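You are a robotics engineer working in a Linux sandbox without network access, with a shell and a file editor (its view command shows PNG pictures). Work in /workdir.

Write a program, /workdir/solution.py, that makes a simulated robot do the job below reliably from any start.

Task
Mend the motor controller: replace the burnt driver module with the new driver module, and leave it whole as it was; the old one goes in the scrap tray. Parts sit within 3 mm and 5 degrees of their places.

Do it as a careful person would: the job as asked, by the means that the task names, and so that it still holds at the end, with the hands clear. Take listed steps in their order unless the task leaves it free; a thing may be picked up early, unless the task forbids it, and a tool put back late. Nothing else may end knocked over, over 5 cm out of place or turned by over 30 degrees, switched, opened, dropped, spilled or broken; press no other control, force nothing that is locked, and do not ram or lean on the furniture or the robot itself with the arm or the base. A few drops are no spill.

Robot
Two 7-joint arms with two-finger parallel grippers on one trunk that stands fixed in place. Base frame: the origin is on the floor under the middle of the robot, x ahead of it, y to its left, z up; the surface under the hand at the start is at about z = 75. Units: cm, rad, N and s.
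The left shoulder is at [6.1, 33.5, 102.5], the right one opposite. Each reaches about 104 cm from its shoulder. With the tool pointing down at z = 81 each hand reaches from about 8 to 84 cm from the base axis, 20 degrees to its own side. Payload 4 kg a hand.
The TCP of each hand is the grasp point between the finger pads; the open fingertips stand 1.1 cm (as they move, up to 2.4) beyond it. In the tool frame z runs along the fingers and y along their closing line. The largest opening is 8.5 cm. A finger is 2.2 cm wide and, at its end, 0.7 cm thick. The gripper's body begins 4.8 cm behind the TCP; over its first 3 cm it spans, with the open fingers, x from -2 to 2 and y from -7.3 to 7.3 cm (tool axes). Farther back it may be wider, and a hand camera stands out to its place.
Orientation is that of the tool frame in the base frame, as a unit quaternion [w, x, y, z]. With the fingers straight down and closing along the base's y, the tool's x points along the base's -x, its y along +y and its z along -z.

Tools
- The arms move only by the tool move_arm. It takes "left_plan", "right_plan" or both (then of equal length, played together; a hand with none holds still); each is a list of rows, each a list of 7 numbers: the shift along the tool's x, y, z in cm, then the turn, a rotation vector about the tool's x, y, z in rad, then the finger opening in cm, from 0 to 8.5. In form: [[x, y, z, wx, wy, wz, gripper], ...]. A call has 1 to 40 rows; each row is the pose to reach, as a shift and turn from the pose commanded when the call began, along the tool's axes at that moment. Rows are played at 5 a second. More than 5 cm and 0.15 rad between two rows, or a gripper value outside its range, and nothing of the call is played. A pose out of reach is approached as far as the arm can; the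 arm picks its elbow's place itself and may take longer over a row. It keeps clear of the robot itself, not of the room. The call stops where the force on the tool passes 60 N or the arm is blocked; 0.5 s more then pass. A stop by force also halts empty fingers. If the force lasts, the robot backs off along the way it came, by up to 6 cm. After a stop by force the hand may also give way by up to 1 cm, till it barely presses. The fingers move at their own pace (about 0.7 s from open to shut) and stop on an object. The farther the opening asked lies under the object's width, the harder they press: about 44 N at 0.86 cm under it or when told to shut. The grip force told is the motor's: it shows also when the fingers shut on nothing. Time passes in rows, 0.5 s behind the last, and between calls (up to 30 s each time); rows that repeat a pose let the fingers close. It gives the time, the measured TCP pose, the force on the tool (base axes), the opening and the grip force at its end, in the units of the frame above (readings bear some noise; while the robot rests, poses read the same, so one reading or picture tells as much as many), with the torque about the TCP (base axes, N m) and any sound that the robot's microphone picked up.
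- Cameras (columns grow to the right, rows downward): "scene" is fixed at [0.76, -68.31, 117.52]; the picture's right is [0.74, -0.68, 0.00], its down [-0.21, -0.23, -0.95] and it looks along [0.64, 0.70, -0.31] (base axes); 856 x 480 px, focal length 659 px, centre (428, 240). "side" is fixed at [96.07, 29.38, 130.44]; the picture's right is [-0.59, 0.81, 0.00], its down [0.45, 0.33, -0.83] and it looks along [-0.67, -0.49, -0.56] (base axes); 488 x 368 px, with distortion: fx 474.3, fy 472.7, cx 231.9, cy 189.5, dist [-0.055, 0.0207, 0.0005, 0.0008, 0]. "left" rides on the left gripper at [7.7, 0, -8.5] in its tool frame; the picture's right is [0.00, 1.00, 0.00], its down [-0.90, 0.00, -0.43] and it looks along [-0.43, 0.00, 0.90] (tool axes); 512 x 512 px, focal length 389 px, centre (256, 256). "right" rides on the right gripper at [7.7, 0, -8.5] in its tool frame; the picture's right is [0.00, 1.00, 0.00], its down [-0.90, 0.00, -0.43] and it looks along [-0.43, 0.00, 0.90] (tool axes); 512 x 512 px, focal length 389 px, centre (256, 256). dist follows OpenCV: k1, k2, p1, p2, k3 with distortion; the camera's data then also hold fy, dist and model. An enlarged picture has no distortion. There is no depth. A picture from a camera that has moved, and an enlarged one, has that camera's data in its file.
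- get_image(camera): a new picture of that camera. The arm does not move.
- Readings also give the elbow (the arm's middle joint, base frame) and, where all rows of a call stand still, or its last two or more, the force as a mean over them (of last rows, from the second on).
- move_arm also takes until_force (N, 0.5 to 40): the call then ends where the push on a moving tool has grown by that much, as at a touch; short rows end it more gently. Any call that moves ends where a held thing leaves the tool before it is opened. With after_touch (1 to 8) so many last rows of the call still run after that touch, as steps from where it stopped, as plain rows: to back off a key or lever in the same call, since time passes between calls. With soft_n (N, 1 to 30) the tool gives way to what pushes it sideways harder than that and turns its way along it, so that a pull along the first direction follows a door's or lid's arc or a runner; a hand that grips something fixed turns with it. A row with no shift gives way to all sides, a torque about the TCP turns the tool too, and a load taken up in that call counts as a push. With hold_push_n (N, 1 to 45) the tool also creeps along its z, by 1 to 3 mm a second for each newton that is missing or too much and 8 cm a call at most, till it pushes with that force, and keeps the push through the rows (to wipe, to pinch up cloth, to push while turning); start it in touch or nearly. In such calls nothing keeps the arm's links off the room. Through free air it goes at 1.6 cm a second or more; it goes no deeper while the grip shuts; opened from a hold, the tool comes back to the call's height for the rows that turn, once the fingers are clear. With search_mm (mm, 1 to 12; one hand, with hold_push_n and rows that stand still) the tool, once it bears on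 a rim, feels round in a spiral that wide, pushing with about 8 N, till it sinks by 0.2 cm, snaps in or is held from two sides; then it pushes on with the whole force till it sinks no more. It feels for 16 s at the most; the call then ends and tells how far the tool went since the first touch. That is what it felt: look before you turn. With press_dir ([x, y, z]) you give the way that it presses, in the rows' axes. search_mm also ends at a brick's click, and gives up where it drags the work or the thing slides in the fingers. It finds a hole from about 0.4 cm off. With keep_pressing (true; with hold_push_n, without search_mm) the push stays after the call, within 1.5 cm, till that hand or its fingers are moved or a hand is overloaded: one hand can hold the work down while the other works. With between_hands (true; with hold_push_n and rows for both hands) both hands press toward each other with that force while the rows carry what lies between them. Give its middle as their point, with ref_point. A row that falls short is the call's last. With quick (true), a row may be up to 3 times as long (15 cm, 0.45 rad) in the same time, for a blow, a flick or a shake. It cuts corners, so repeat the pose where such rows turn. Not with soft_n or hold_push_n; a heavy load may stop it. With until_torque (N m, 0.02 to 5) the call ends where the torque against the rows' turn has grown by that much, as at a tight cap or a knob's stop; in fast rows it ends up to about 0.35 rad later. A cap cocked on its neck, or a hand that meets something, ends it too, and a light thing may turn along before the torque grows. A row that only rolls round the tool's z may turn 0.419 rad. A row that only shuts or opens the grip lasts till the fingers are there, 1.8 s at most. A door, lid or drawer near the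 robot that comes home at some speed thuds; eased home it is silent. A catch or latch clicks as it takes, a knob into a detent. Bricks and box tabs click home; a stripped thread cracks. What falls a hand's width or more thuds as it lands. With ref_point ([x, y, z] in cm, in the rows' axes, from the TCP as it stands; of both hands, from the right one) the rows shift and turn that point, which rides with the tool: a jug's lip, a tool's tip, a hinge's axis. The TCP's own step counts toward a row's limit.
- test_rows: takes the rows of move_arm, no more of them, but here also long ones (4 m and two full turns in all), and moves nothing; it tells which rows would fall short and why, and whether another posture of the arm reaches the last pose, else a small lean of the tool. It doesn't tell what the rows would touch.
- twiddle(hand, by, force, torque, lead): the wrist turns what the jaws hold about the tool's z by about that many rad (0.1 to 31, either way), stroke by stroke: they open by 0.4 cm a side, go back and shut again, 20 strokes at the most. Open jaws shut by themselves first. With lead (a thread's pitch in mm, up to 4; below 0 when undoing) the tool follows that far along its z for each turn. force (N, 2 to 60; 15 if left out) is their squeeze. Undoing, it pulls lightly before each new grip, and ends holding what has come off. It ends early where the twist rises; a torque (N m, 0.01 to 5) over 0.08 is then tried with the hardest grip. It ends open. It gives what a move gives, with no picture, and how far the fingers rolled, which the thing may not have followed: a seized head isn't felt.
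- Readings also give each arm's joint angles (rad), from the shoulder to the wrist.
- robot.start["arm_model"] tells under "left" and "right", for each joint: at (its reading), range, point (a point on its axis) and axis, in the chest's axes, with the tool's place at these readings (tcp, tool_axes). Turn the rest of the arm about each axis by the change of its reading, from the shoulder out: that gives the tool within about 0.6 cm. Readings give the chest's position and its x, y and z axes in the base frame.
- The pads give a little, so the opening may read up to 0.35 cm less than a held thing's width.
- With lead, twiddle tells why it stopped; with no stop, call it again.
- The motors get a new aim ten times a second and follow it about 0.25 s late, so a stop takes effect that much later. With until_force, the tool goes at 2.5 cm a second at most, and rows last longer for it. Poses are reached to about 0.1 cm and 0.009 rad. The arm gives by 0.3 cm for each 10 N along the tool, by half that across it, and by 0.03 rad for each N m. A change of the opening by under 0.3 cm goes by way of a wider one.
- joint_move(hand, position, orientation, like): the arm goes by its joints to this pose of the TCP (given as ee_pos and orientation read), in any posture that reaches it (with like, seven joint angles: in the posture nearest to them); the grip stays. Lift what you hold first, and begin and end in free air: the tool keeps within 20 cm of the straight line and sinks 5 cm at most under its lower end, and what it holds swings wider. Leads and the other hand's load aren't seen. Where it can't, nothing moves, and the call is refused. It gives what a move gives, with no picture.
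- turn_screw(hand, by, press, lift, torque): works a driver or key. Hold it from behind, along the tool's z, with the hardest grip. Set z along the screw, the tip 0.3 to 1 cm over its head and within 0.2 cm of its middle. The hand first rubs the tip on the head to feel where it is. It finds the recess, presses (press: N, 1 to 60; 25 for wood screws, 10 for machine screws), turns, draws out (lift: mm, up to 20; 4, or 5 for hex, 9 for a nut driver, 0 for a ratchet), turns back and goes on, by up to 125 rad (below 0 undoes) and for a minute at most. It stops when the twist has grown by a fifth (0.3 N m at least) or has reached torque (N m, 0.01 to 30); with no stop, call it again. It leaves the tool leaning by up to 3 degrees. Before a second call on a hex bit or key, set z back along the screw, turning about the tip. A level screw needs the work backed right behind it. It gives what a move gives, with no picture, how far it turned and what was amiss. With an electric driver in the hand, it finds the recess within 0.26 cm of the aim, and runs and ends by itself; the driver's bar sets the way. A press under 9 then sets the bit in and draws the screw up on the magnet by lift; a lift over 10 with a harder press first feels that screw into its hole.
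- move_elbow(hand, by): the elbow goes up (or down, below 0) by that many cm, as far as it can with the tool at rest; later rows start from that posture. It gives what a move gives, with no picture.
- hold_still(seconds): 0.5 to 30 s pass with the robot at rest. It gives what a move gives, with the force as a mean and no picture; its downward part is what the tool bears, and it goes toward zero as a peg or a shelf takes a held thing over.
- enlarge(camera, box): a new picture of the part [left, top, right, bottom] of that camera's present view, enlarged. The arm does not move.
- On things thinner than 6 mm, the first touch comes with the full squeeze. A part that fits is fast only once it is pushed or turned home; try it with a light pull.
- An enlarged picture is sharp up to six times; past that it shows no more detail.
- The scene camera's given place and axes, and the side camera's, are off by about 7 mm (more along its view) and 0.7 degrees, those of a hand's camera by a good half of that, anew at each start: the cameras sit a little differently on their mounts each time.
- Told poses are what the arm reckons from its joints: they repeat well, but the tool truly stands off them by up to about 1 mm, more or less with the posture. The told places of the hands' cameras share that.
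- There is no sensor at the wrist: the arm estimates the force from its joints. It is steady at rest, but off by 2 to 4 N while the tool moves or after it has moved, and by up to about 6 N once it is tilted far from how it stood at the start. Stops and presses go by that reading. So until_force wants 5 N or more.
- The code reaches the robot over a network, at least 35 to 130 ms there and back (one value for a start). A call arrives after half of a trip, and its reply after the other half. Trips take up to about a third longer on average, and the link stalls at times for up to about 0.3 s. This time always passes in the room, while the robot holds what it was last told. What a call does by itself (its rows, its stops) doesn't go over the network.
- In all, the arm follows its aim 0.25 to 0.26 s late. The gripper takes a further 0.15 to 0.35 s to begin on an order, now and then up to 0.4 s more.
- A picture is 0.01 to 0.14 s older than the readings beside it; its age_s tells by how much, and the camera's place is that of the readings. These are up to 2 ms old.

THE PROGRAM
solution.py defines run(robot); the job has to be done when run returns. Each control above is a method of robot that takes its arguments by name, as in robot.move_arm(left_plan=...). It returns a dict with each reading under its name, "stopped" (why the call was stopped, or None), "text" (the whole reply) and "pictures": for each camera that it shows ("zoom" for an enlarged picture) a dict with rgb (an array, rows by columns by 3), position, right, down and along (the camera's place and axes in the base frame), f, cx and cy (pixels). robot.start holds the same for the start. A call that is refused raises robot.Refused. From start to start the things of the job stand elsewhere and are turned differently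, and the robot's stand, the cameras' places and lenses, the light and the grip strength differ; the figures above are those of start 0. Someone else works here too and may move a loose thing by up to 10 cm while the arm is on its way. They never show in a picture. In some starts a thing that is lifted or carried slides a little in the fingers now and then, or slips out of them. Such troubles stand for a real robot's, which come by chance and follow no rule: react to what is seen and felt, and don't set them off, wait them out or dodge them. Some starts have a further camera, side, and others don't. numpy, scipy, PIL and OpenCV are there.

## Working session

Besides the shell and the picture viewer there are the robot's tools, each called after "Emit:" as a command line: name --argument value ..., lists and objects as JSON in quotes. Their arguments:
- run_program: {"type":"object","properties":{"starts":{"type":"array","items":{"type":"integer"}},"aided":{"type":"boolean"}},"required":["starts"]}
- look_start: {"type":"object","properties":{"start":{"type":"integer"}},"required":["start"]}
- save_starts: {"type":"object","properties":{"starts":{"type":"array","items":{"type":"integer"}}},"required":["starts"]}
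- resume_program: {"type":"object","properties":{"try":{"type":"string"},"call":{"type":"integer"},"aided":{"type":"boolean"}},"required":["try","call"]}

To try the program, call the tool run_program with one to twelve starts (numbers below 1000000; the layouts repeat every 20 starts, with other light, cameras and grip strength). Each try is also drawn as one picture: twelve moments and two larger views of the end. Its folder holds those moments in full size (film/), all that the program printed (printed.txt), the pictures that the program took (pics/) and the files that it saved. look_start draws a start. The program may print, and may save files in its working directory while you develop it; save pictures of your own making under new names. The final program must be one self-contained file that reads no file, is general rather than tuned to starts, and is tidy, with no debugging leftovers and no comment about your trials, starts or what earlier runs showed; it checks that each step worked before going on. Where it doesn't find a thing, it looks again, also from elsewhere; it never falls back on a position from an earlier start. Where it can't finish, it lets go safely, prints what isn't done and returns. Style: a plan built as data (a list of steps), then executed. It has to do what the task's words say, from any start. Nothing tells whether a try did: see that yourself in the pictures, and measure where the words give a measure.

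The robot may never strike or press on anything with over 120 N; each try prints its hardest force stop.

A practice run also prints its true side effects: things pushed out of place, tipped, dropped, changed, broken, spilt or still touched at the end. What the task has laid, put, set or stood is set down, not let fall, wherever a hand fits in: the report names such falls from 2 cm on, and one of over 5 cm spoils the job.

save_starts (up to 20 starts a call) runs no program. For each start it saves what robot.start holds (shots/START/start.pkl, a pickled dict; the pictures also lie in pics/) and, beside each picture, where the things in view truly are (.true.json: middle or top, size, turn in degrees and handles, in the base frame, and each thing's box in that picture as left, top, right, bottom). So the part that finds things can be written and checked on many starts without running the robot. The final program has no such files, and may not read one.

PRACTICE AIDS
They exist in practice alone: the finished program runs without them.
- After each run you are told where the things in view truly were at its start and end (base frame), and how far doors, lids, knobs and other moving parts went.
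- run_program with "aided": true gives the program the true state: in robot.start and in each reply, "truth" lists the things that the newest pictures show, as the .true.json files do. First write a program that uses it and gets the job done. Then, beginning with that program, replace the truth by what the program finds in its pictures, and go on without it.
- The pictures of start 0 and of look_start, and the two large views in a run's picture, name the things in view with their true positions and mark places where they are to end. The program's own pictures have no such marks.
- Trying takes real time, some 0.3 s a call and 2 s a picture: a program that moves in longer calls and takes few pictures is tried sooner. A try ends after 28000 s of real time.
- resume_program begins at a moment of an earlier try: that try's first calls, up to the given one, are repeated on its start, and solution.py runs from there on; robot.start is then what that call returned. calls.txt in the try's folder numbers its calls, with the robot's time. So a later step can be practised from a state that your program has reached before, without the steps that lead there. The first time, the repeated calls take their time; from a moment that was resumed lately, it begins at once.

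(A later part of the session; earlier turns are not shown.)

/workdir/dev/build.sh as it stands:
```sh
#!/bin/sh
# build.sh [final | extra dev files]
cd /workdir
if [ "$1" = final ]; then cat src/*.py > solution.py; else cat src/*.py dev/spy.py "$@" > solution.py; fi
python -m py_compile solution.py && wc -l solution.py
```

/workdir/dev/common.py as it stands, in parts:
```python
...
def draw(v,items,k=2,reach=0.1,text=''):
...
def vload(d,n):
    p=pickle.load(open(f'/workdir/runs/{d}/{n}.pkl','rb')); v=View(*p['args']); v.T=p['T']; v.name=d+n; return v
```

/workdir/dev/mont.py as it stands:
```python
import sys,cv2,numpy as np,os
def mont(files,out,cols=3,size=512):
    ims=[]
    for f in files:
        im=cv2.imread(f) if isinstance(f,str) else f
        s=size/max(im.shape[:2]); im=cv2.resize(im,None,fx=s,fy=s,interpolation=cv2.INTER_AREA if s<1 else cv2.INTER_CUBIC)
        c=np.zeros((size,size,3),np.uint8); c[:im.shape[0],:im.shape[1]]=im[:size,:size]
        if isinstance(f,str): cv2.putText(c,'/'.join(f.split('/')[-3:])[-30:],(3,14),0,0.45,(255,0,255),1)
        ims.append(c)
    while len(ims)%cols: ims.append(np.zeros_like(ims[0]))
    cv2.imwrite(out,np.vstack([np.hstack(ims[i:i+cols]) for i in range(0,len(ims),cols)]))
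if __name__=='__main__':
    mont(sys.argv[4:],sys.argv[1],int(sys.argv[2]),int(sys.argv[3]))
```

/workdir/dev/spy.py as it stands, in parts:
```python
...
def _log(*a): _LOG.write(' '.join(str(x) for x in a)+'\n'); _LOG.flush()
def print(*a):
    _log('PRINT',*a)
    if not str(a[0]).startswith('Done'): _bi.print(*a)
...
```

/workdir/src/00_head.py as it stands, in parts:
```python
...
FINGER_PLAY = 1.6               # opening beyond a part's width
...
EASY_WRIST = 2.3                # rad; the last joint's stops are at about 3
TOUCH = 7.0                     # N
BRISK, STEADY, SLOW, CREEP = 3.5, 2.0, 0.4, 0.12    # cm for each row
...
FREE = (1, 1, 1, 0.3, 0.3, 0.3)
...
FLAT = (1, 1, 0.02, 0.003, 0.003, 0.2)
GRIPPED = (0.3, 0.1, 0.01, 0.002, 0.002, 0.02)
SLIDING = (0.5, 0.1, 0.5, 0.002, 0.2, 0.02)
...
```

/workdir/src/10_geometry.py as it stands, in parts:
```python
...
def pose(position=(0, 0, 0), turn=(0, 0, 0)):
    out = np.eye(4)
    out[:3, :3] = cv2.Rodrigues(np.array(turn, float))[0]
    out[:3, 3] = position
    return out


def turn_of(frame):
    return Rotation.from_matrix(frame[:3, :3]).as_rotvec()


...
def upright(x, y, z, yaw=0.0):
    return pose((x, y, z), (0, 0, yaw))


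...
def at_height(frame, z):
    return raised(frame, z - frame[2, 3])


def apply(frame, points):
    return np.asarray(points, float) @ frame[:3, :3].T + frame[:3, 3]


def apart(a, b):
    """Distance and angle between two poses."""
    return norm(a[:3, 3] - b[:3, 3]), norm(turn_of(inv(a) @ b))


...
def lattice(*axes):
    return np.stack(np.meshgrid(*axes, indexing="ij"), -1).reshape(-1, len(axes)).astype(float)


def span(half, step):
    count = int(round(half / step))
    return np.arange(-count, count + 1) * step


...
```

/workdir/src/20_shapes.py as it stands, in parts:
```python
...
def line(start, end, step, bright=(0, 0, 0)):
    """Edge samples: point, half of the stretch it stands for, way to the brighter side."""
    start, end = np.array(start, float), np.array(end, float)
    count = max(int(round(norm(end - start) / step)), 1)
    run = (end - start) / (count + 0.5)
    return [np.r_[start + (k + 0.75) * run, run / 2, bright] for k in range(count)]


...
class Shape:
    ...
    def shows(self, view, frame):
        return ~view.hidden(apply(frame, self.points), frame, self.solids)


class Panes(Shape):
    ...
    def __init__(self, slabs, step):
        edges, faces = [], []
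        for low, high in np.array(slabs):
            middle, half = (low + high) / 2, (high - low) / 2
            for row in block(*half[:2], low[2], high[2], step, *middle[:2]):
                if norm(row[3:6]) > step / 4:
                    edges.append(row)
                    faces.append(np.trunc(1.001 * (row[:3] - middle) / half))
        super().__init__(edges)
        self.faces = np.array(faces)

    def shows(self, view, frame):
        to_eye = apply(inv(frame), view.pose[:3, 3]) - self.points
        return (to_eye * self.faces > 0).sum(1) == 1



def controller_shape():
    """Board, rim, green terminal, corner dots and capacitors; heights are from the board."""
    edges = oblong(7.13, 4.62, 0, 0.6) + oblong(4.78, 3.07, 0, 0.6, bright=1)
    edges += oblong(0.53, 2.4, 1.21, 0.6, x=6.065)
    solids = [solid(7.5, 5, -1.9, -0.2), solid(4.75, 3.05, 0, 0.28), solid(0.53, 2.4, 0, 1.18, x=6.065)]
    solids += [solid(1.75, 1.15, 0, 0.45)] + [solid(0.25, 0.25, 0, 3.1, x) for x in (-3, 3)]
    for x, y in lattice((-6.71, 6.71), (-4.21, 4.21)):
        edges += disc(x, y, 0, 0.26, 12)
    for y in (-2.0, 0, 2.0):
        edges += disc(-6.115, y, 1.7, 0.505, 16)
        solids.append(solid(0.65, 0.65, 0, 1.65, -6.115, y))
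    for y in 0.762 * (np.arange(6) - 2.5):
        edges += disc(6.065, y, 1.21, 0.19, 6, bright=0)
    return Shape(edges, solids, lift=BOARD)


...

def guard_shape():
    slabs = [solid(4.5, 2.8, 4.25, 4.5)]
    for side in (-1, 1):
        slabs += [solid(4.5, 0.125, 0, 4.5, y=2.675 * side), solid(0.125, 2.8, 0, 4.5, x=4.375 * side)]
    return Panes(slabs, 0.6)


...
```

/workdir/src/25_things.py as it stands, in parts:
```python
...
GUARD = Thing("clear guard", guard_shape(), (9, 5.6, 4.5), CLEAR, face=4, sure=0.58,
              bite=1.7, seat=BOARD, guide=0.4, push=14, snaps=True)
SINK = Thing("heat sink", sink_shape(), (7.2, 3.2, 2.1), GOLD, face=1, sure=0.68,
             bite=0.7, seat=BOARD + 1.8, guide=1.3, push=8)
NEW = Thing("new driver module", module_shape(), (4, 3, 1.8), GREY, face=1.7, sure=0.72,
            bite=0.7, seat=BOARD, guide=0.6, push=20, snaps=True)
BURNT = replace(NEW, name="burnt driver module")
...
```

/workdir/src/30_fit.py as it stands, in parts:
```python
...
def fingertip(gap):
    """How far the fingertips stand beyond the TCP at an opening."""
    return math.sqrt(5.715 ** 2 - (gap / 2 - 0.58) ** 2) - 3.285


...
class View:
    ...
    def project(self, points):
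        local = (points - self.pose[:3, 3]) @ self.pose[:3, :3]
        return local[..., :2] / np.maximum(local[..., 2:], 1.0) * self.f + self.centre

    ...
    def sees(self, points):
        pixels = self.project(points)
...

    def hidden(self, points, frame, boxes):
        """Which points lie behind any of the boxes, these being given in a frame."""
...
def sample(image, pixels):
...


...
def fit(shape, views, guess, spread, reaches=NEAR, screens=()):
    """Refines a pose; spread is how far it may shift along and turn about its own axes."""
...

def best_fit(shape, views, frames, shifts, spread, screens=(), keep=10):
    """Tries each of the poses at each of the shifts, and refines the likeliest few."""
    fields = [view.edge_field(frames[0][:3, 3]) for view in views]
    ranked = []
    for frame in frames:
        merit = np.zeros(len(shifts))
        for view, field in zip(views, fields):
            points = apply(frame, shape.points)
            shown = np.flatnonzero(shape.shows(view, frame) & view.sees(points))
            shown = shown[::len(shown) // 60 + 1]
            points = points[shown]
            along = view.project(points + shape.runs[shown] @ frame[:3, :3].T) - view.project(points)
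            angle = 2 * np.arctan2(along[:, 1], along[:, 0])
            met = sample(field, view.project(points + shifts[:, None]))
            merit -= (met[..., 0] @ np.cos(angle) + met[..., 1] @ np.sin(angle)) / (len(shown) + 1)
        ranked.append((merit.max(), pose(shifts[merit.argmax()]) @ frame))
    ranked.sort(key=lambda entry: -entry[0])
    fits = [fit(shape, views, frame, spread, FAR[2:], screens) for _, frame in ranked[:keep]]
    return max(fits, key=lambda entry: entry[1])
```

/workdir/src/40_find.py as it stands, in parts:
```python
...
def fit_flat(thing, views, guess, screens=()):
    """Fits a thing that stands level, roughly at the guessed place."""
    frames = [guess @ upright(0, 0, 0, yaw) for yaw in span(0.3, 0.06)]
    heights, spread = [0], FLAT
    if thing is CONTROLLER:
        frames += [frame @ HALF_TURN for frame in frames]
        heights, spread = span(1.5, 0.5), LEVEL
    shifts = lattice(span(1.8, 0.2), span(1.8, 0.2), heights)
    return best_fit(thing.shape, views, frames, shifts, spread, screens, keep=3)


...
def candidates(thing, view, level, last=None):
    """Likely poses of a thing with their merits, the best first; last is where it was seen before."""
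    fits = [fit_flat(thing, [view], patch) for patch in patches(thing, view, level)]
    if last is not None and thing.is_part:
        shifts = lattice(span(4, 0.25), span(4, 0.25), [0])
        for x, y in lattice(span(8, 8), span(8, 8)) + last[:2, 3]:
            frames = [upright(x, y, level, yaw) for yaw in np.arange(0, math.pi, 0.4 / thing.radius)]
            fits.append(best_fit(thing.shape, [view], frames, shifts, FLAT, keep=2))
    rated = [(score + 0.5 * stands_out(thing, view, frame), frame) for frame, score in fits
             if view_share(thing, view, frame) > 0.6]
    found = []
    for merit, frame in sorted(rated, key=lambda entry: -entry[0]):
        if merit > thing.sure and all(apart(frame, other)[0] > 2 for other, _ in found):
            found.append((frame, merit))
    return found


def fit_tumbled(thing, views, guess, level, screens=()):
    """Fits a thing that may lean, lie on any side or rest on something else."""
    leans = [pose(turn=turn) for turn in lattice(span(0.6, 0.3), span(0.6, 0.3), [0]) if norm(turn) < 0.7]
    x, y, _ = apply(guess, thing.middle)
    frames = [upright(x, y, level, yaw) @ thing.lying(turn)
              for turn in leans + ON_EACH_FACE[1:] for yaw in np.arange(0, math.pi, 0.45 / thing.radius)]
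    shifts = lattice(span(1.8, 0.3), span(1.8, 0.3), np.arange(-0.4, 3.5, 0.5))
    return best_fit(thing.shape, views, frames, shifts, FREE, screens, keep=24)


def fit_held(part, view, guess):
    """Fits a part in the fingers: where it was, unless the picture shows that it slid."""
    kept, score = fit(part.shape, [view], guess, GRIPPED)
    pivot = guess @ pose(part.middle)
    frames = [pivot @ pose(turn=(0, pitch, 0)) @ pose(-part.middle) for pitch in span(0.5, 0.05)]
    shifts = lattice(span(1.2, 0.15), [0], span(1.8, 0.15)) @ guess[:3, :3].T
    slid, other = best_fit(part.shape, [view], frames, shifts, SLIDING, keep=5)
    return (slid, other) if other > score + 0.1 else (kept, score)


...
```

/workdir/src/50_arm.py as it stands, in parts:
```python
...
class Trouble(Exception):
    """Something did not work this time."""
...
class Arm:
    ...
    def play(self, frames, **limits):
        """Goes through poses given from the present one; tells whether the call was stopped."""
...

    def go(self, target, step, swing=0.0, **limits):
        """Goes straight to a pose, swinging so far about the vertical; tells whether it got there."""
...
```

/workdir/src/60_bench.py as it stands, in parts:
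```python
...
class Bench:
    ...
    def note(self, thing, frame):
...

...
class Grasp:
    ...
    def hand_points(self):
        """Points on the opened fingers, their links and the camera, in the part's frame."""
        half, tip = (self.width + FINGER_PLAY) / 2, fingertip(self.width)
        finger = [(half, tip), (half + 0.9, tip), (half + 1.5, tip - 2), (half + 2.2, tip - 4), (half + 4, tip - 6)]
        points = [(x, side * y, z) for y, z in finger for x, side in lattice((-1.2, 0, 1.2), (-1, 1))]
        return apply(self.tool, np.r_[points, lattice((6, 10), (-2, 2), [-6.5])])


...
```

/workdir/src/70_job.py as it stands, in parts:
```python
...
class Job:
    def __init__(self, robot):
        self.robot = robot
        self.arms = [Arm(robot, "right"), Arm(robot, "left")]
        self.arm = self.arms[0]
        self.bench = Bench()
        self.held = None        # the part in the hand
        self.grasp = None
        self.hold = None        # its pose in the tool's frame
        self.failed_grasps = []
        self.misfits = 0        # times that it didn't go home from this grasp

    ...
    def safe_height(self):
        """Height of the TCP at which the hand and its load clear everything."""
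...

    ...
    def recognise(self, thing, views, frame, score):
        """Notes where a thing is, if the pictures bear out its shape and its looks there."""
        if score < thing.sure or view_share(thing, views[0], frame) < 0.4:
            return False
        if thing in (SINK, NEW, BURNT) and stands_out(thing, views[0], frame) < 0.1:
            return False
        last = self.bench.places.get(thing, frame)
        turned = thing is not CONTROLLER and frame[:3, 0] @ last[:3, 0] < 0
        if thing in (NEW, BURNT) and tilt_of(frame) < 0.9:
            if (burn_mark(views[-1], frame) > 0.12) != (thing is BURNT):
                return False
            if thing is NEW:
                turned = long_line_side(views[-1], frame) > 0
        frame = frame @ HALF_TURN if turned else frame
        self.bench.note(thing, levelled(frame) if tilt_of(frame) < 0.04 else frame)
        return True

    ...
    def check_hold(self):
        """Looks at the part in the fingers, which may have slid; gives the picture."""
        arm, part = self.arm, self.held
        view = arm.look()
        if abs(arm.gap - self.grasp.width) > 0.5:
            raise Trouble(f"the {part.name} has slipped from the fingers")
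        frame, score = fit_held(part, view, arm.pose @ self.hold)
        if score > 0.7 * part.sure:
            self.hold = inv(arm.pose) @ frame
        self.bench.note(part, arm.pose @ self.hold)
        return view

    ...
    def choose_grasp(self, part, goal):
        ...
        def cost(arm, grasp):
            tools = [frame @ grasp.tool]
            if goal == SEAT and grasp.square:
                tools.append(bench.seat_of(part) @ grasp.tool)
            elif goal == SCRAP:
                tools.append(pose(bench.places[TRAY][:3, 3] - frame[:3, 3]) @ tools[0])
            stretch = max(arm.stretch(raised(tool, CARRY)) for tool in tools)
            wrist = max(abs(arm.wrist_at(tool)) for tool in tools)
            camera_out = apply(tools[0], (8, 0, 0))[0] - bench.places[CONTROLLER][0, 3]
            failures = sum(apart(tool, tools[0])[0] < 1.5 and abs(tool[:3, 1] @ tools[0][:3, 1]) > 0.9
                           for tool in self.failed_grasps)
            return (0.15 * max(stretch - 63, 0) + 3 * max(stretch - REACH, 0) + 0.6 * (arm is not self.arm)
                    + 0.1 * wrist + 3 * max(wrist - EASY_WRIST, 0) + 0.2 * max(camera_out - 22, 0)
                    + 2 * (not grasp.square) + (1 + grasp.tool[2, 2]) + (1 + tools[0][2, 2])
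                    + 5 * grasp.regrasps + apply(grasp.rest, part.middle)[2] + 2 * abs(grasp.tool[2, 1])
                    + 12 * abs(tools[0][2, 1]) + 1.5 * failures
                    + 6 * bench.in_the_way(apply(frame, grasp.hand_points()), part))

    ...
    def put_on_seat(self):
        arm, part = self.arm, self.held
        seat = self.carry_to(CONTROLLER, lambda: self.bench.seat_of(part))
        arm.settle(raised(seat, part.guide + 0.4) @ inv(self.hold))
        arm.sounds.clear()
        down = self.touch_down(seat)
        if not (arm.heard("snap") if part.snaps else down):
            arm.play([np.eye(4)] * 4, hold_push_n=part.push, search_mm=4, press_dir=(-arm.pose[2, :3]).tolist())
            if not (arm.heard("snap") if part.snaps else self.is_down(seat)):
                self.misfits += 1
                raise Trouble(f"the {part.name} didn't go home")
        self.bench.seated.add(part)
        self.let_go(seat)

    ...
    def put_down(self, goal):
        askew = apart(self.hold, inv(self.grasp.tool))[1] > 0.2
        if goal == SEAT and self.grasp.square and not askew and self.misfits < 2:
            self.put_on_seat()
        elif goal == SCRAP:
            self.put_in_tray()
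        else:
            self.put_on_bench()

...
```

```bash
cd /workdir && cp -r src dev/src_012 && python - <<'E'
import re
def sub(f,a,b,c=1):
    t=open(f).read(); assert t.count(a)>=1,(f,a); open(f,'w').write(t.replace(a,b) if c==0 else t.replace(a,b,c))
sub('src/20_shapes.py','''        edges, faces = [], []
        for low, high in np.array(slabs):''','''        self.slabs = np.array(slabs)
        edges, faces = [], []
        for low, high in self.slabs:''')
sub('src/20_shapes.py',''' == 1



def controller''',''' == 1


def controller''')
sub('src/20_shapes.py','''def guard_shape():
''','''def guard_shape():
    """A lid on four walls."""
''')
sub('src/30_fit.py','''def best_fit(shape, views, frames, shifts, spread, screens=(), keep=10):
    """Tries each of the poses at each of the shifts, and refines the likeliest few."""''','''def likely_fits(shape, views, frames, shifts, spread, screens=(), keep=10):
    """Tries each of the poses at each of the shifts, and refines the likeliest few; the best comes first."""''')
sub('src/30_fit.py','''    return max(fits, key=lambda entry: entry[1])''','''    return sorted(fits, key=lambda entry: -entry[1])''')
sub('src/40_find.py','return best_fit(thing.shape, views, frames, shifts, spread, screens, keep=3)','return likely_fits(thing.shape, views, frames, shifts, spread, screens, keep=3)[0]')
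sub('src/40_find.py','fits.append(best_fit(thing.shape, [view], frames, shifts, FLAT, keep=2))','fits += likely_fits(thing.shape, [view], frames, shifts, FLAT, keep=2)[:1]')
sub('src/40_find.py','return best_fit(thing.shape, views, frames, shifts, FREE, screens, keep=24)','return likely_fits(thing.shape, views, frames, shifts, FREE, screens, keep=24)[0]')
sub('src/40_find.py','''    kept, score = fit(part.shape, [view], guess, GRIPPED)
    pivot''','''    def merit(entry):
        distance, angle = apart(entry[0], guess)
        return entry[1] - 0.1 * distance - 0.3 * angle

    kept = fit(part.shape, [view], guess, GRIPPED)
    pivot''')
sub('src/40_find.py','''    slid, other = best_fit(part.shape, [view], frames, shifts, SLIDING, keep=5)
    return (slid, other) if other > score + 0.1 else (kept, score)
''','''    slid = max(likely_fits(part.shape, [view], frames, shifts, SLIDING, keep=12), key=merit)
    return slid if merit(slid) > merit(kept) + 0.06 else kept


def right_way_round(views, frame):
    """The guard's pose or that turned over, by where its lid dulls the colour of what lies behind."""
    poses = [frame, frame @ pose(2 * GUARD.middle, (math.pi, 0, 0))]
    lid, *walls = GUARD.shape.slabs
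    across = span(12, 0.15)
    cells = lattice(across, across, [0]) + apply(frame, GUARD.middle)
    cells[:, 2] = apply(frame, GUARD.corners)[:, 2].min() - 0.1
    steps = []
    for view in views:
        maps = np.column_stack([view.hidden(cells, way, [lid]) for way in poses]
                               + [sum(view.hidden(cells, frame, [wall]) for wall in walls),
                                  sample(view.tints, view.project(cells)) @ (1, 1, 0)])
        maps = np.where(view.sees(cells)[:, None], maps, np.nan).reshape(len(across), -1, 4)
        steps += [step.reshape(-1, 4) for step in (maps[3:] - maps[:-3], maps[:, 3:] - maps[:, :-3])]
    steps = np.nan_to_num(np.concatenate(steps))
    *lids, pane = np.linalg.lstsq(steps[:, :3], np.clip(steps[:, 3], -0.3, 0.3), rcond=None)[0]
    return poses[int(pane < -0.03 and lids[1] < lids[0] - 0.01)]
''')
sub('src/60_bench.py','''        half, tip = (self.width + FINGER_PLAY) / 2, fingertip(self.width)
        finger = [(half, tip), (half + 0.9, tip), (half + 1.5, tip - 2), (half + 2.2, tip - 4), (half + 4, tip - 6)]
        points = [(x, side * y, z) for y, z in finger for x, side in lattice((-1.2, 0, 1.2), (-1, 1))]
        return apply(self.tool, np.r_[points, lattice((6, 10), (-2, 2), [-6.5])])''','''        block_of_points = lattice(span(1.2, 0.4), np.arange(0.2, 5, 0.4), np.arange(0, 6.1, 0.4))
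        _, out, back = block_of_points.T
        finger = block_of_points[out < FINGER_PLAY / 2 + np.interp(back, (0, 2, 4, 6), (1.1, 1.5, 2.2, 4))]
        finger = finger * (1, 1, -1) + (0, self.width / 2, fingertip(self.width))
        return apply(self.tool, np.r_[finger, finger * (1, -1, 1), lattice((6, 8, 10), (-2, 0, 2), [-6.5])])''')
sub('src/70_job.py','''        last = self.bench.places.get(thing, frame)
        turned''','''        if thing is GUARD:
            frame = right_way_round(views, frame)
        last = self.bench.places.get(thing, frame)
        turned''')
sub('src/70_job.py','''        frame, score = fit_held(part, view, arm.pose @ self.hold)
        if score > 0.7 * part.sure:
            self.hold = inv(arm.pose) @ frame
        self.bench.note(part, arm.pose @ self.hold)
        return view''','''        before = arm.pose @ self.hold
        frame, score = fit_held(part, view, before)
        if score > 0.7 * part.sure:
            self.hold = inv(arm.pose) @ frame
        self.bench.note(part, arm.pose @ self.hold)
        if apart(arm.pose @ self.hold, before)[1] > ASKEW:
            raise Trouble(f"the {part.name} has turned in the fingers")
        return view''')
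sub('src/70_job.py','inv(self.grasp.tool))[1] > 0.2','inv(self.grasp.tool))[1] > ASKEW')
sub('src/00_head.py','''TOUCH = 7.0 ''','''ASKEW = 0.2                     # rad; a part that turns so far in the fingers is gripped anew
TOUCH = 7.0 ''')
sub('src/70_job.py','1.5 * failures','4 * failures')
sub('src/70_job.py','''        arm, part = self.arm, self.held
        seat = self.carry_to''','''        arm, part = self.arm, self.held
        self.offers += 1
        seat = self.carry_to''')
sub('src/70_job.py','''                self.misfits += 1
''','')
sub('src/70_job.py',"self.misfits = 0        # times that it didn't go home from this grasp","self.offers = 0         # times that it was brought to its seat in this grasp")
sub('src/70_job.py','misfits','offers',0)
E
dev/lg.sh 012_start0 172 215 200
```

```text
 #94 r 4 [ 0. -0.02 -5.53 -0. -0. -0. 2. ] -> [59.84, -29.62, 84.76] F [-1.6, -0.2, -1.0] gap 3.01 t 157.6 
 * new [59.9, -29.6, 82.6] -176.0 1
 #95 r 14 [ -6.98 -23.55 0.12 -0. -0. -1.51 2. ] -> [51.52, -6.45, 84.66] F [-1.0, 0.1, -0.6] gap 3.01 t 161.0 
 * new [51.6, -6.4, 82.5] -90.0 1
 fit_held new v096 score 0.91 [51.54 -6.39 81.60 y-90.5 t0.1] moved 0.07 0.001 err [ 0.04 0.01 -0. ] y-0.5 (t1)
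 fit_flat CTRL ['v096'] score 1.00 [51.26 -6.53 74.98 y-90.1 t0.0] moved 0.20 0.000 err [-0.04 -0.03 -0.02] y-0.1 (t0)
 #97 r 8 [-0.14 -0.27 2.72 -0. 0. -0.01 2. ] {'uf': 7.0} -> [51.27, -6.6, 81.93] F [-0.7, 0.0, 1.1] gap 3.01 t 163.5 
 * new [51.3, -6.6, 79.8] -90.0 1
 fit_held new v098 score 0.92 [51.26 -7.35 79.71 y-89.8 t29.5] moved 1.16 0.512 err [-0.04 -0.3 0.69] y0.2 (t1)
 fit_flat CTRL ['v098'] score 1.00 [51.25 -6.54 74.94 y-90.2 t0.1] moved 0.04 0.002 err [-0.05 -0.04 -0.06] y-0.2 (t0)
 #99 r 8 [-0.36 -0.01 1.79 -0. 0.51 0. 2. ] -> [51.31, -6.98, 80.54] F [-3.2, -0.8, 7.2] gap 3.01 t 166.0 
 * new [51.3, -5.9, 78.7] -90.0 29
 #100 r 3 [-0.21 -0.07 0.37 0. 0. -0. 2. ] -> [51.3, -6.94, 80.52] F [-3.1, -2.5, 14.1] gap 3.01 t 167.2 
 #101 r 3 [-0.24 -0.07 0.33 0.01 -0. 0.01 2. ] -> [51.31, -6.93, 80.51] F [-4.0, -3.3, 21.9] gap 3.01 t 168.4 
 #102 r 26 [-1.44 -0. 2.52 -0. -0. -0. 2. ] {'uf': 7.0} -> [51.31, -6.81, 80.38] F [-1.0, -1.8, 1.9] gap 3.01 t 170.3 stopped in row 6 (right hand): the force on the tool changed by as much as was ask
 * new [51.3, -5.7, 78.6] -90.0 26
 fit_held new v103 score 0.95 [51.30 -5.37 77.76 y-90.1 t24.9] moved 1.05 0.420 err [-0. -0.05 -0.02] y-0.1 (t26)
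 #104 r 4 [0. 0. 0. 0. 0. 0. 2.] {'hold_push_n': 20, 'search_mm': 4} -> [50.9, -7.17, 80.37] F [0.0, -1.1, 1.6] gap 3.01 t 178.6 stopped in row 4 (right hand): it sank and bears again, or is held from
 >> the right tool went since the first touch: [-0.39, -0.34, 0.01]
 * new [50.9, -6.1, 78.6] -89.0 25
 * CTRL [51.0, -6.5, 77.5] -90.0 0
PRINT Trying again: the new didn't go home.
RECOVER
 #105 r 3 [0. 0. 0. 0. 0. 0. 2.] -> [50.9, -7.12, 80.37] F [0.2, -1.1, 1.6] gap 3.01 t 179.7 
 #106 r 4 [ 2.32 0.1 -4.18 -0. 0. -0. 2. ] -> [50.92, -7.15, 85.14] F [-0.2, 0.0, -0.4] gap 3.01 t 181.1 
 * new [51.0, -6.1, 83.4] -89.0 25
ADVANCE new onto its seat
PUT_ON_SEAT
 #107 r 5 [ 0.34 0.33 0.18 0.02 -0.41 0.01 2. ] -> [51.28, -6.77, 85.12] F [0.1, -0.3, 0.2] gap 3.01 t 182.7 
 * new [51.3, -6.5, 83.1] -90.0 1
 fit_held new v108 score 0.95 [51.27 -6.51 82.11 y-90.0 t0.3] moved 0.01 0.001 err [-0.03 -0.01 -0.09] y0.0 (t1)
 fit_flat CTRL ['v108'] score 1.00 [50.99 -6.52 74.98 y-90.1 t0.0] moved 0.26 0.001 err [-0.01 -0.02 -0.02] y-0.1 (t0)
 #109 r 10 [-0.31 -0.28 3.22 -0. -0. 0. 2. ] {'uf': 7.0} -> [50.91, -6.78, 81.86] F [-1.0, -0.7, 1.4] gap 3.01 t 185.7 
 * new [50.9, -6.5, 79.8] -90.0 1
 fit_held new v110 score 0.95 [50.92 -6.53 78.88 y-90.0 t0.1] moved 0.01 0.000 err [ 0.02 -0.03 -0.12] y-0.0 (t1)
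 fit_flat CTRL ['v110'] score 0.96 [50.98 -6.50 74.98 y-90.2 t0.0] moved 0.02 0.001 err [-0.02 -0. -0.02] y-0.2 (t0)
 #111 r 5 [-0.06 0.06 1. 0. 0. 0. 2. ] -> [51.01, -6.71, 80.85] F [-0.8, -0.2, 1.5] gap 3.01 t 187.8 
 * new [51.0, -6.4, 78.8] -90.0 1
 #112 r 2 [-0.02 -0.03 -0.02 0. 0. -0.01 2. ] -> [51.03, -6.72, 80.85] F [-0.9, -1.2, 0.9] gap 3.01 t 188.7 
```

```bash
cd /workdir && dev/build.sh && grep -c -E "likely_fits|right_way_round|ASKEW|offers" src/*.py; grep -n "best_fit" src/*.py dev/*.py | head -3; cat dev/held.py | head -40; nproc
```

```text
1402 solution.py
src/00_head.py:1
src/10_geometry.py:0
src/20_shapes.py:0
src/25_things.py:0
src/30_fit.py:1
src/40_find.py:5
src/50_arm.py:0
src/60_bench.py:0
src/70_job.py:7
exec(open('/workdir/dev/common.py').read())
mounts=pickle.load(open('dev/mounts2.pkl','rb'))
SH={'g':(guard_shape(float(os.environ.get('W',.1))),'clear guard',2.25),'s':(sink_shape(),'heat sink',1.05),'n':(module_shape(),'new driver module',.9),'o':(module_shape(),'burnt driver module',.9)}
ims=[]
for tag in sys.argv[1:]:
    sh,name,half=SH[tag[0]]; rows=[]
    for d in mounts:
        try: v=mkview(f'{d}/{tag}',mounts[d])
        except FileNotFoundError: continue
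        T=raised(tpose(v,name),-half)
        if norm(T[:2,3]-v.tool[:2,3])>1.5 or v.T[name]['tilt']>3: continue
        rng=np.random.default_rng(0)
        P,s=fit(sh,[v],T@pose((.05,0,.05),(0,.01,0)),[.4,.1,.3,.01,.1,.02],NEAR+(.1,))
        E=inv(T)@P; rows.append(np.r_[E[:3,3],turn_of(E),s])
        if len(rows) in(2,5): ims.append(draw(v,[(sh,P)]))
    rows=np.array(rows); print(tag,len(rows),'mean',rows.mean(0),'sd',rows.std(0),'min score',rows[:,6].min().round(2))
mont(ims[:6],'/tmp/a.png',3,480)
2
```

```bash
cd /workdir && cat > dev/held2.py <<'E'
exec(open('/workdir/dev/common.py').read())
import re
P={p.name:p for p in (GUARD,SINK,NEW,BURNT)}
rng=np.random.default_rng(0); res={}
for d in sorted(glob.glob('/workdir/runs/01[12]_*')):
    d=d.split('/')[-1]
    for m in re.finditer(r"fit_held (.*?) (v\d+) score",open(f'/workdir/runs/{d}/log.txt').read()):
        p=P[m[1]]; v=vload(d,m[2]); t=v.T[p.name]
        if t['tilt']>2 or v.tool[2,2]>-.99: continue
        T=upright(*t['centre'],np.radians(t['yaw']))@pose(-p.middle)
        T=fit(p.shape,[v],T,GRIPPED)[0]
        for kind,(dx,dz,a) in dict(none=(0,0,0),small=(rng.uniform(-.3,.3),rng.uniform(.2,.5),rng.uniform(-.08,.08)),big=(rng.uniform(-.6,.6),rng.uniform(.3,1),rng.uniform(-.35,.35))).items():
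            G=T@pose(p.middle)@pose((dx,0,dz),(0,a,0))@pose(-p.middle)
            f,s=fit_held(p,v,G); E=inv(T)@f
            res.setdefault((p.name,kind),[]).append([abs(E[0,3]),abs(E[2,3]),abs(turn_of(E)[1])])
            if kind=='none' and apart(f,T)[0]>.15: print('FALSE',v.name,p.name,s,apart(f,T))
for k,r in res.items():
    r=np.array(r); print(k,len(r),'median',np.median(r,0),'p90',np.percentile(r,90,0),'max',r.max(0))
E
time python dev/held2.py
```

```text
FALSE 011_start2v146 clear guard 0.7448642253875732 (np.float64(0.2083562573583781), np.float64(0.015481693890820415))
FALSE 012_start7v100 new driver module 0.9827246069908142 (np.float64(0.1720212374236039), np.float64(0.045773680196732607))
('clear guard', 'none') 54 median [0.002 0.006 0.001] p90 [0.01  0.041 0.005] max [0.041 0.207 0.018]
('clear guard', 'small') 54 median [0.01  0.036 0.006] p90 [0.064 0.263 0.022] max [0.223 0.365 0.074]
('clear guard', 'big') 54 median [0.01  0.034 0.006] p90 [0.043 0.204 0.017] max [1.49  1.078 0.348]
('heat sink', 'none') 56 median [0.003 0.007 0.001] p90 [0.031 0.098 0.006] max [0.061 0.135 0.021]
('heat sink', 'small') 56 median [0.017 0.058 0.004] p90 [0.051 0.153 0.018] max [0.081 0.329 0.047]
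('heat sink', 'big') 56 median [0.018 0.059 0.005] p90 [0.051 0.159 0.026] max [0.063 0.328 0.047]
('burnt driver module', 'none') 28 median [0.002 0.003 0.001] p90 [0.035 0.084 0.022] max [0.093 0.099 0.026]
('burnt driver module', 'small') 28 median [0.032 0.031 0.009] p90 [0.046 0.086 0.022] max [0.096 0.102 0.026]
('burnt driver module', 'big') 28 median [0.033 0.035 0.009] p90 [0.046 0.09  0.022] max [0.097 0.103 0.026]
('new driver module', 'none') 44 median [0.002 0.004 0.001] p90 [0.042 0.074 0.014] max [0.117 0.126 0.046]
('new driver module', 'small') 44 median [0.029 0.045 0.009] p90 [0.121 0.324 0.051] max [1.121 1.097 0.528]
('new driver module', 'big') 44 median [0.039 0.071 0.014] p90 [0.619 0.725 0.507] max [1.495 1.201 0.558]
real	1m34.007s
user	1m30.884s
sys	0m2.740s
```

```bash
cd /workdir && python - <<'E'
def sub(f,a,b,c=1):
    t=open(f).read(); assert t.count(a)>=1,(f,a); open(f,'w').write(t.replace(a,b) if c==0 else t.replace(a,b,c))
sub('src/40_find.py','return entry[1] - 0.1 * distance - 0.3 * angle','return entry[1] + part.shape.shows(view, entry[0]).mean() - 0.1 * distance - 0.3 * angle')
E
cat > dev/ed.py <<'E'
def sub(f,a,b,c=1):
    f='/workdir/src/'+[x for x in __import__('os').listdir('/workdir/src') if x.startswith(f)][0]
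    t=open(f).read(); assert t.count(a)>=1,(f,a); open(f,'w').write(t.replace(a,b) if c==0 else t.replace(a,b,c))
E
python dev/held2.py
```

```text
FALSE 011_start2v146 clear guard 0.7448642253875732 (np.float64(0.2083562573583781), np.float64(0.015481693890820415))
FALSE 012_start1v144 heat sink 0.9067058563232422 (np.float64(0.2758240594130382), np.float64(0.03511107866990262))
FALSE 012_start7v100 new driver module 0.9827246069908142 (np.float64(0.1720212374236039), np.float64(0.045773680196732607))
('clear guard', 'none') 54 median [0.002 0.006 0.001] p90 [0.01  0.041 0.005] max [0.041 0.207 0.018]
('clear guard', 'small') 54 median [0.01  0.036 0.006] p90 [0.064 0.263 0.022] max [0.223 0.365 0.074]
('clear guard', 'big') 54 median [0.01  0.034 0.006] p90 [0.043 0.204 0.017] max [1.49  1.078 0.348]
('heat sink', 'none') 56 median [0.003 0.007 0.001] p90 [0.036 0.104 0.006] max [0.061 0.272 0.035]
('heat sink', 'small') 56 median [0.017 0.059 0.004] p90 [0.051 0.158 0.026] max [0.063 0.329 0.047]
('heat sink', 'big') 56 median [0.018 0.062 0.005] p90 [0.051 0.174 0.031] max [0.063 0.328 0.047]
('burnt driver module', 'none') 28 median [0.002 0.003 0.001] p90 [0.035 0.084 0.022] max [0.093 0.099 0.026]
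('burnt driver module', 'small') 28 median [0.032 0.031 0.009] p90 [0.046 0.086 0.022] max [0.096 0.102 0.026]
('burnt driver module', 'big') 28 median [0.033 0.035 0.009] p90 [0.046 0.09  0.022] max [0.097 0.103 0.026]
('new driver module', 'none') 44 median [0.002 0.004 0.001] p90 [0.042 0.074 0.014] max [0.117 0.126 0.046]
('new driver module', 'small') 44 median [0.028 0.045 0.009] p90 [0.121 0.324 0.051] max [1.121 1.097 0.528]
('new driver module', 'big') 44 median [0.039 0.071 0.014] p90 [0.619 0.725 0.507] max [1.495 1.201 0.558]
```

```bash
cd /workdir && cat > /tmp/h3.py <<'E'
exec(open('/workdir/dev/common.py').read())
ims=[]
for d,n in (('012_start16','v160'),('012_start0','v098')):
    p=NEW; v=vload(d,n); t=v.T[p.name]
    T=fit(p.shape,[v],upright(*t['centre'],np.radians(t['yaw']))@pose(-p.middle),GRIPPED)[0]
    G=T@pose(p.middle)@pose((.2,0,.6),(0,.1,0))@pose(-p.middle)
    frames=[G@pose(p.middle)@pose(turn=(0,a,0))@pose(-p.middle) for a in span(.5,.05)]
    L=likely_fits(p.shape,[v],frames,lattice(span(1.2, 0.15), [0], span(1.8, 0.15)) @ G[:3, :3].T,SLIDING,keep=21)
    for f,s in L[::2]: E=inv(T)@f; print(round(s,2),E[:3,3],round(turn_of(E)[1],2),p.shape.shows(v,f).sum(),len(p.shape.points))
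    F=max(L,key=lambda e:e[1]*(apart(e[0],T)[1]>.3))[0]
    ims+=[draw(v,[(p.shape,T)],4)[950:1650,670:1370],draw(v,[(p.shape,F)],4)[950:1650,670:1370]]
mont(ims,'/tmp/a.png',4,380)
E
python /tmp/h3.py
```

```text
0.98 [ 0.031 -0.012 -0.   ] -0.02 99 196
0.97 [ 0.662 -0.012  1.097] -0.52 99 196
0.97 [ 0.662 -0.012  1.097] -0.52 99 196
0.83 [ 1.007 -0.     1.972] 0.62 99 196
0.74 [ 0.213 -0.007  0.527] -0.2 99 196
0.71 [0.015 0.008 0.182] 0.25 101 196
0.67 [-0.023 -0.022  0.224] 0.26 101 196
0.64 [-0.023 -0.006  0.226] 0.26 101 196
0.61 [-0.41  -0.005  0.092] 0.47 99 196
0.59 [-0.19  -0.016  0.975] 0.14 101 196
0.56 [-0.334  0.021 -0.219] 0.51 99 196
0.95 [ 0.035  0.001 -0.023] -0.02 99 196
0.92 [0.815 0.006 0.804] -0.51 99 196
0.84 [0.258 0.007 0.374] -0.18 99 196
0.79 [ 1.474 -0.028  1.407] 0.61 99 196
0.78 [0.25  0.006 0.381] -0.18 99 196
0.71 [0.064 0.011 0.617] 0.11 100 196
0.68 [-0.207 -0.014  0.441] 0.3 100 196
0.66 [-0.218 -0.012  0.454] 0.3 100 196
0.61 [-0.355  0.014  0.19 ] 0.43 99 196
0.59 [-0.358  0.008  0.189] 0.43 99 196
0.57 [-0.381 -0.013  0.225] 0.43 99 196
```

View /tmp/a.png

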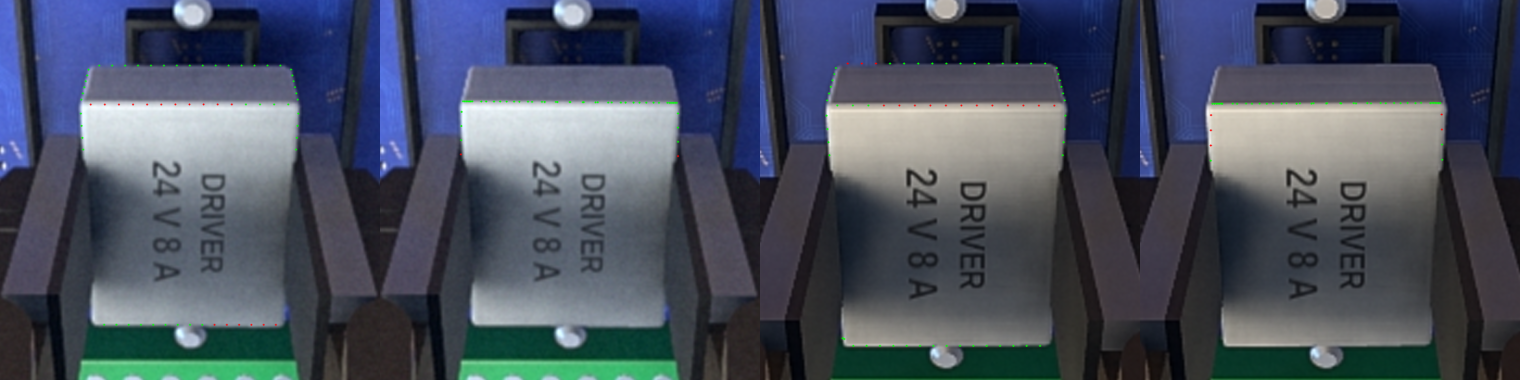

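```bash
cd /workdir && python - <<'E'
exec(open('dev/ed.py').read())
sub('40','return entry[1] + part.shape.shows(view, entry[0]).mean() - 0.1 * distance - 0.3 * angle','''end_on = abs(abs(apply(inv(entry[0]), view.pose[:3, 3])[0]) - part.size[0] / 2) < 0.8
        return entry[1] - 0.1 * distance - 0.3 * angle - 0.25 * end_on''')
sub('40','''    """Fits a part in the fingers: where it was, unless the picture shows that it slid."""''','''    """Fits a part in the fingers: where it was, unless the picture shows that it slid.

    A pose with the part's end seen edge on counts for less, as several edges then fit one line.
    """''')
sub('40','end_on','edge_on',0)
E
python dev/held2.py | tail -8
cat > dev/drop.py <<'E'

# DEV: lets parts fall, to test the recovery
ROUNDS=14
_rng=[None]; _dropped={}
_carry=Job.carry_over
_adv=Job.advance
def _a(s,part,goal):
    s.step=(part,goal); return _adv(s,part,goal)
Job.advance=_a
def _c(s,target):
    arm=s.arm
    if _rng[0] is None: _rng[0]=np.random.default_rng(int(abs(sum(s.robot.start['right_ee_pos']))*100)+SEED)
    r=_rng[0]
    if _dropped.get(s.step,0)<1 and s.held in WHICH:
        _dropped[s.step]=1
        h=s.safe_height(); arm.go(at_height(arm.pose,h),STEADY)
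        way=target[:3,3]-arm.pose[:3,3]; way[2]=0
        share=r.uniform(0,1)
        t=pose(share*way+(0,0,r.uniform(0,4)))@arm.pose@pose(turn=r.normal(0,.25,3))
        arm.go(t,STEADY)
        keep=arm.opening; d=arm.pose[:3,:3].T@way/(norm(way)+1e-6)
        arm.opening=min(keep+3.5,8.5)
        arm.play([pose(d*k*1.5) for k in (1,2,3,4)])
        arm.play([np.eye(4)]*3)
        arm.opening=keep; arm.play([np.eye(4)]*3)
        _log('PRINT DROP',s.held.name,'share %.2f'%share,_T[s.held.name]['centre'],_T[s.held.name]['tilt'],'hand',arm.pose[:3,3])
        raise Trouble('dropped')
    return _carry(s,target)
Job.carry_over=_c
def print(*a):
    _log('PRINT',*a)
    if str(a[0]).startswith('Giving'): _bi.print(*a)
E
printf 'SEED=0\nWHICH=(GUARD,SINK,NEW,BURNT)\n' > /tmp/seed.py; dev/build.sh /tmp/seed.py dev/drop.py
```

```text
('heat sink', 'small') 56 median [0.017 0.058 0.004] p90 [0.051 0.153 0.018] max [0.081 0.329 0.047]
('heat sink', 'big') 56 median [0.018 0.059 0.005] p90 [0.051 0.159 0.026] max [0.063 0.328 0.047]
('burnt driver module', 'none') 28 median [0.002 0.003 0.001] p90 [0.035 0.084 0.022] max [0.093 0.099 0.026]
('burnt driver module', 'small') 28 median [0.032 0.031 0.009] p90 [0.046 0.086 0.022] max [0.096 0.102 0.026]
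('burnt driver module', 'big') 28 median [0.033 0.035 0.009] p90 [0.046 0.09  0.022] max [0.097 0.103 0.026]
('new driver module', 'none') 44 median [0.002 0.004 0.001] p90 [0.042 0.074 0.014] max [0.117 0.126 0.046]
('new driver module', 'small') 44 median [0.029 0.045 0.009] p90 [0.117 0.324 0.05 ] max [0.399 0.589 0.204]
('new driver module', 'big') 44 median [0.039 0.071 0.014] p90 [0.196 0.616 0.221] max [0.751 1.222 0.6  ]
1440 solution.py
```

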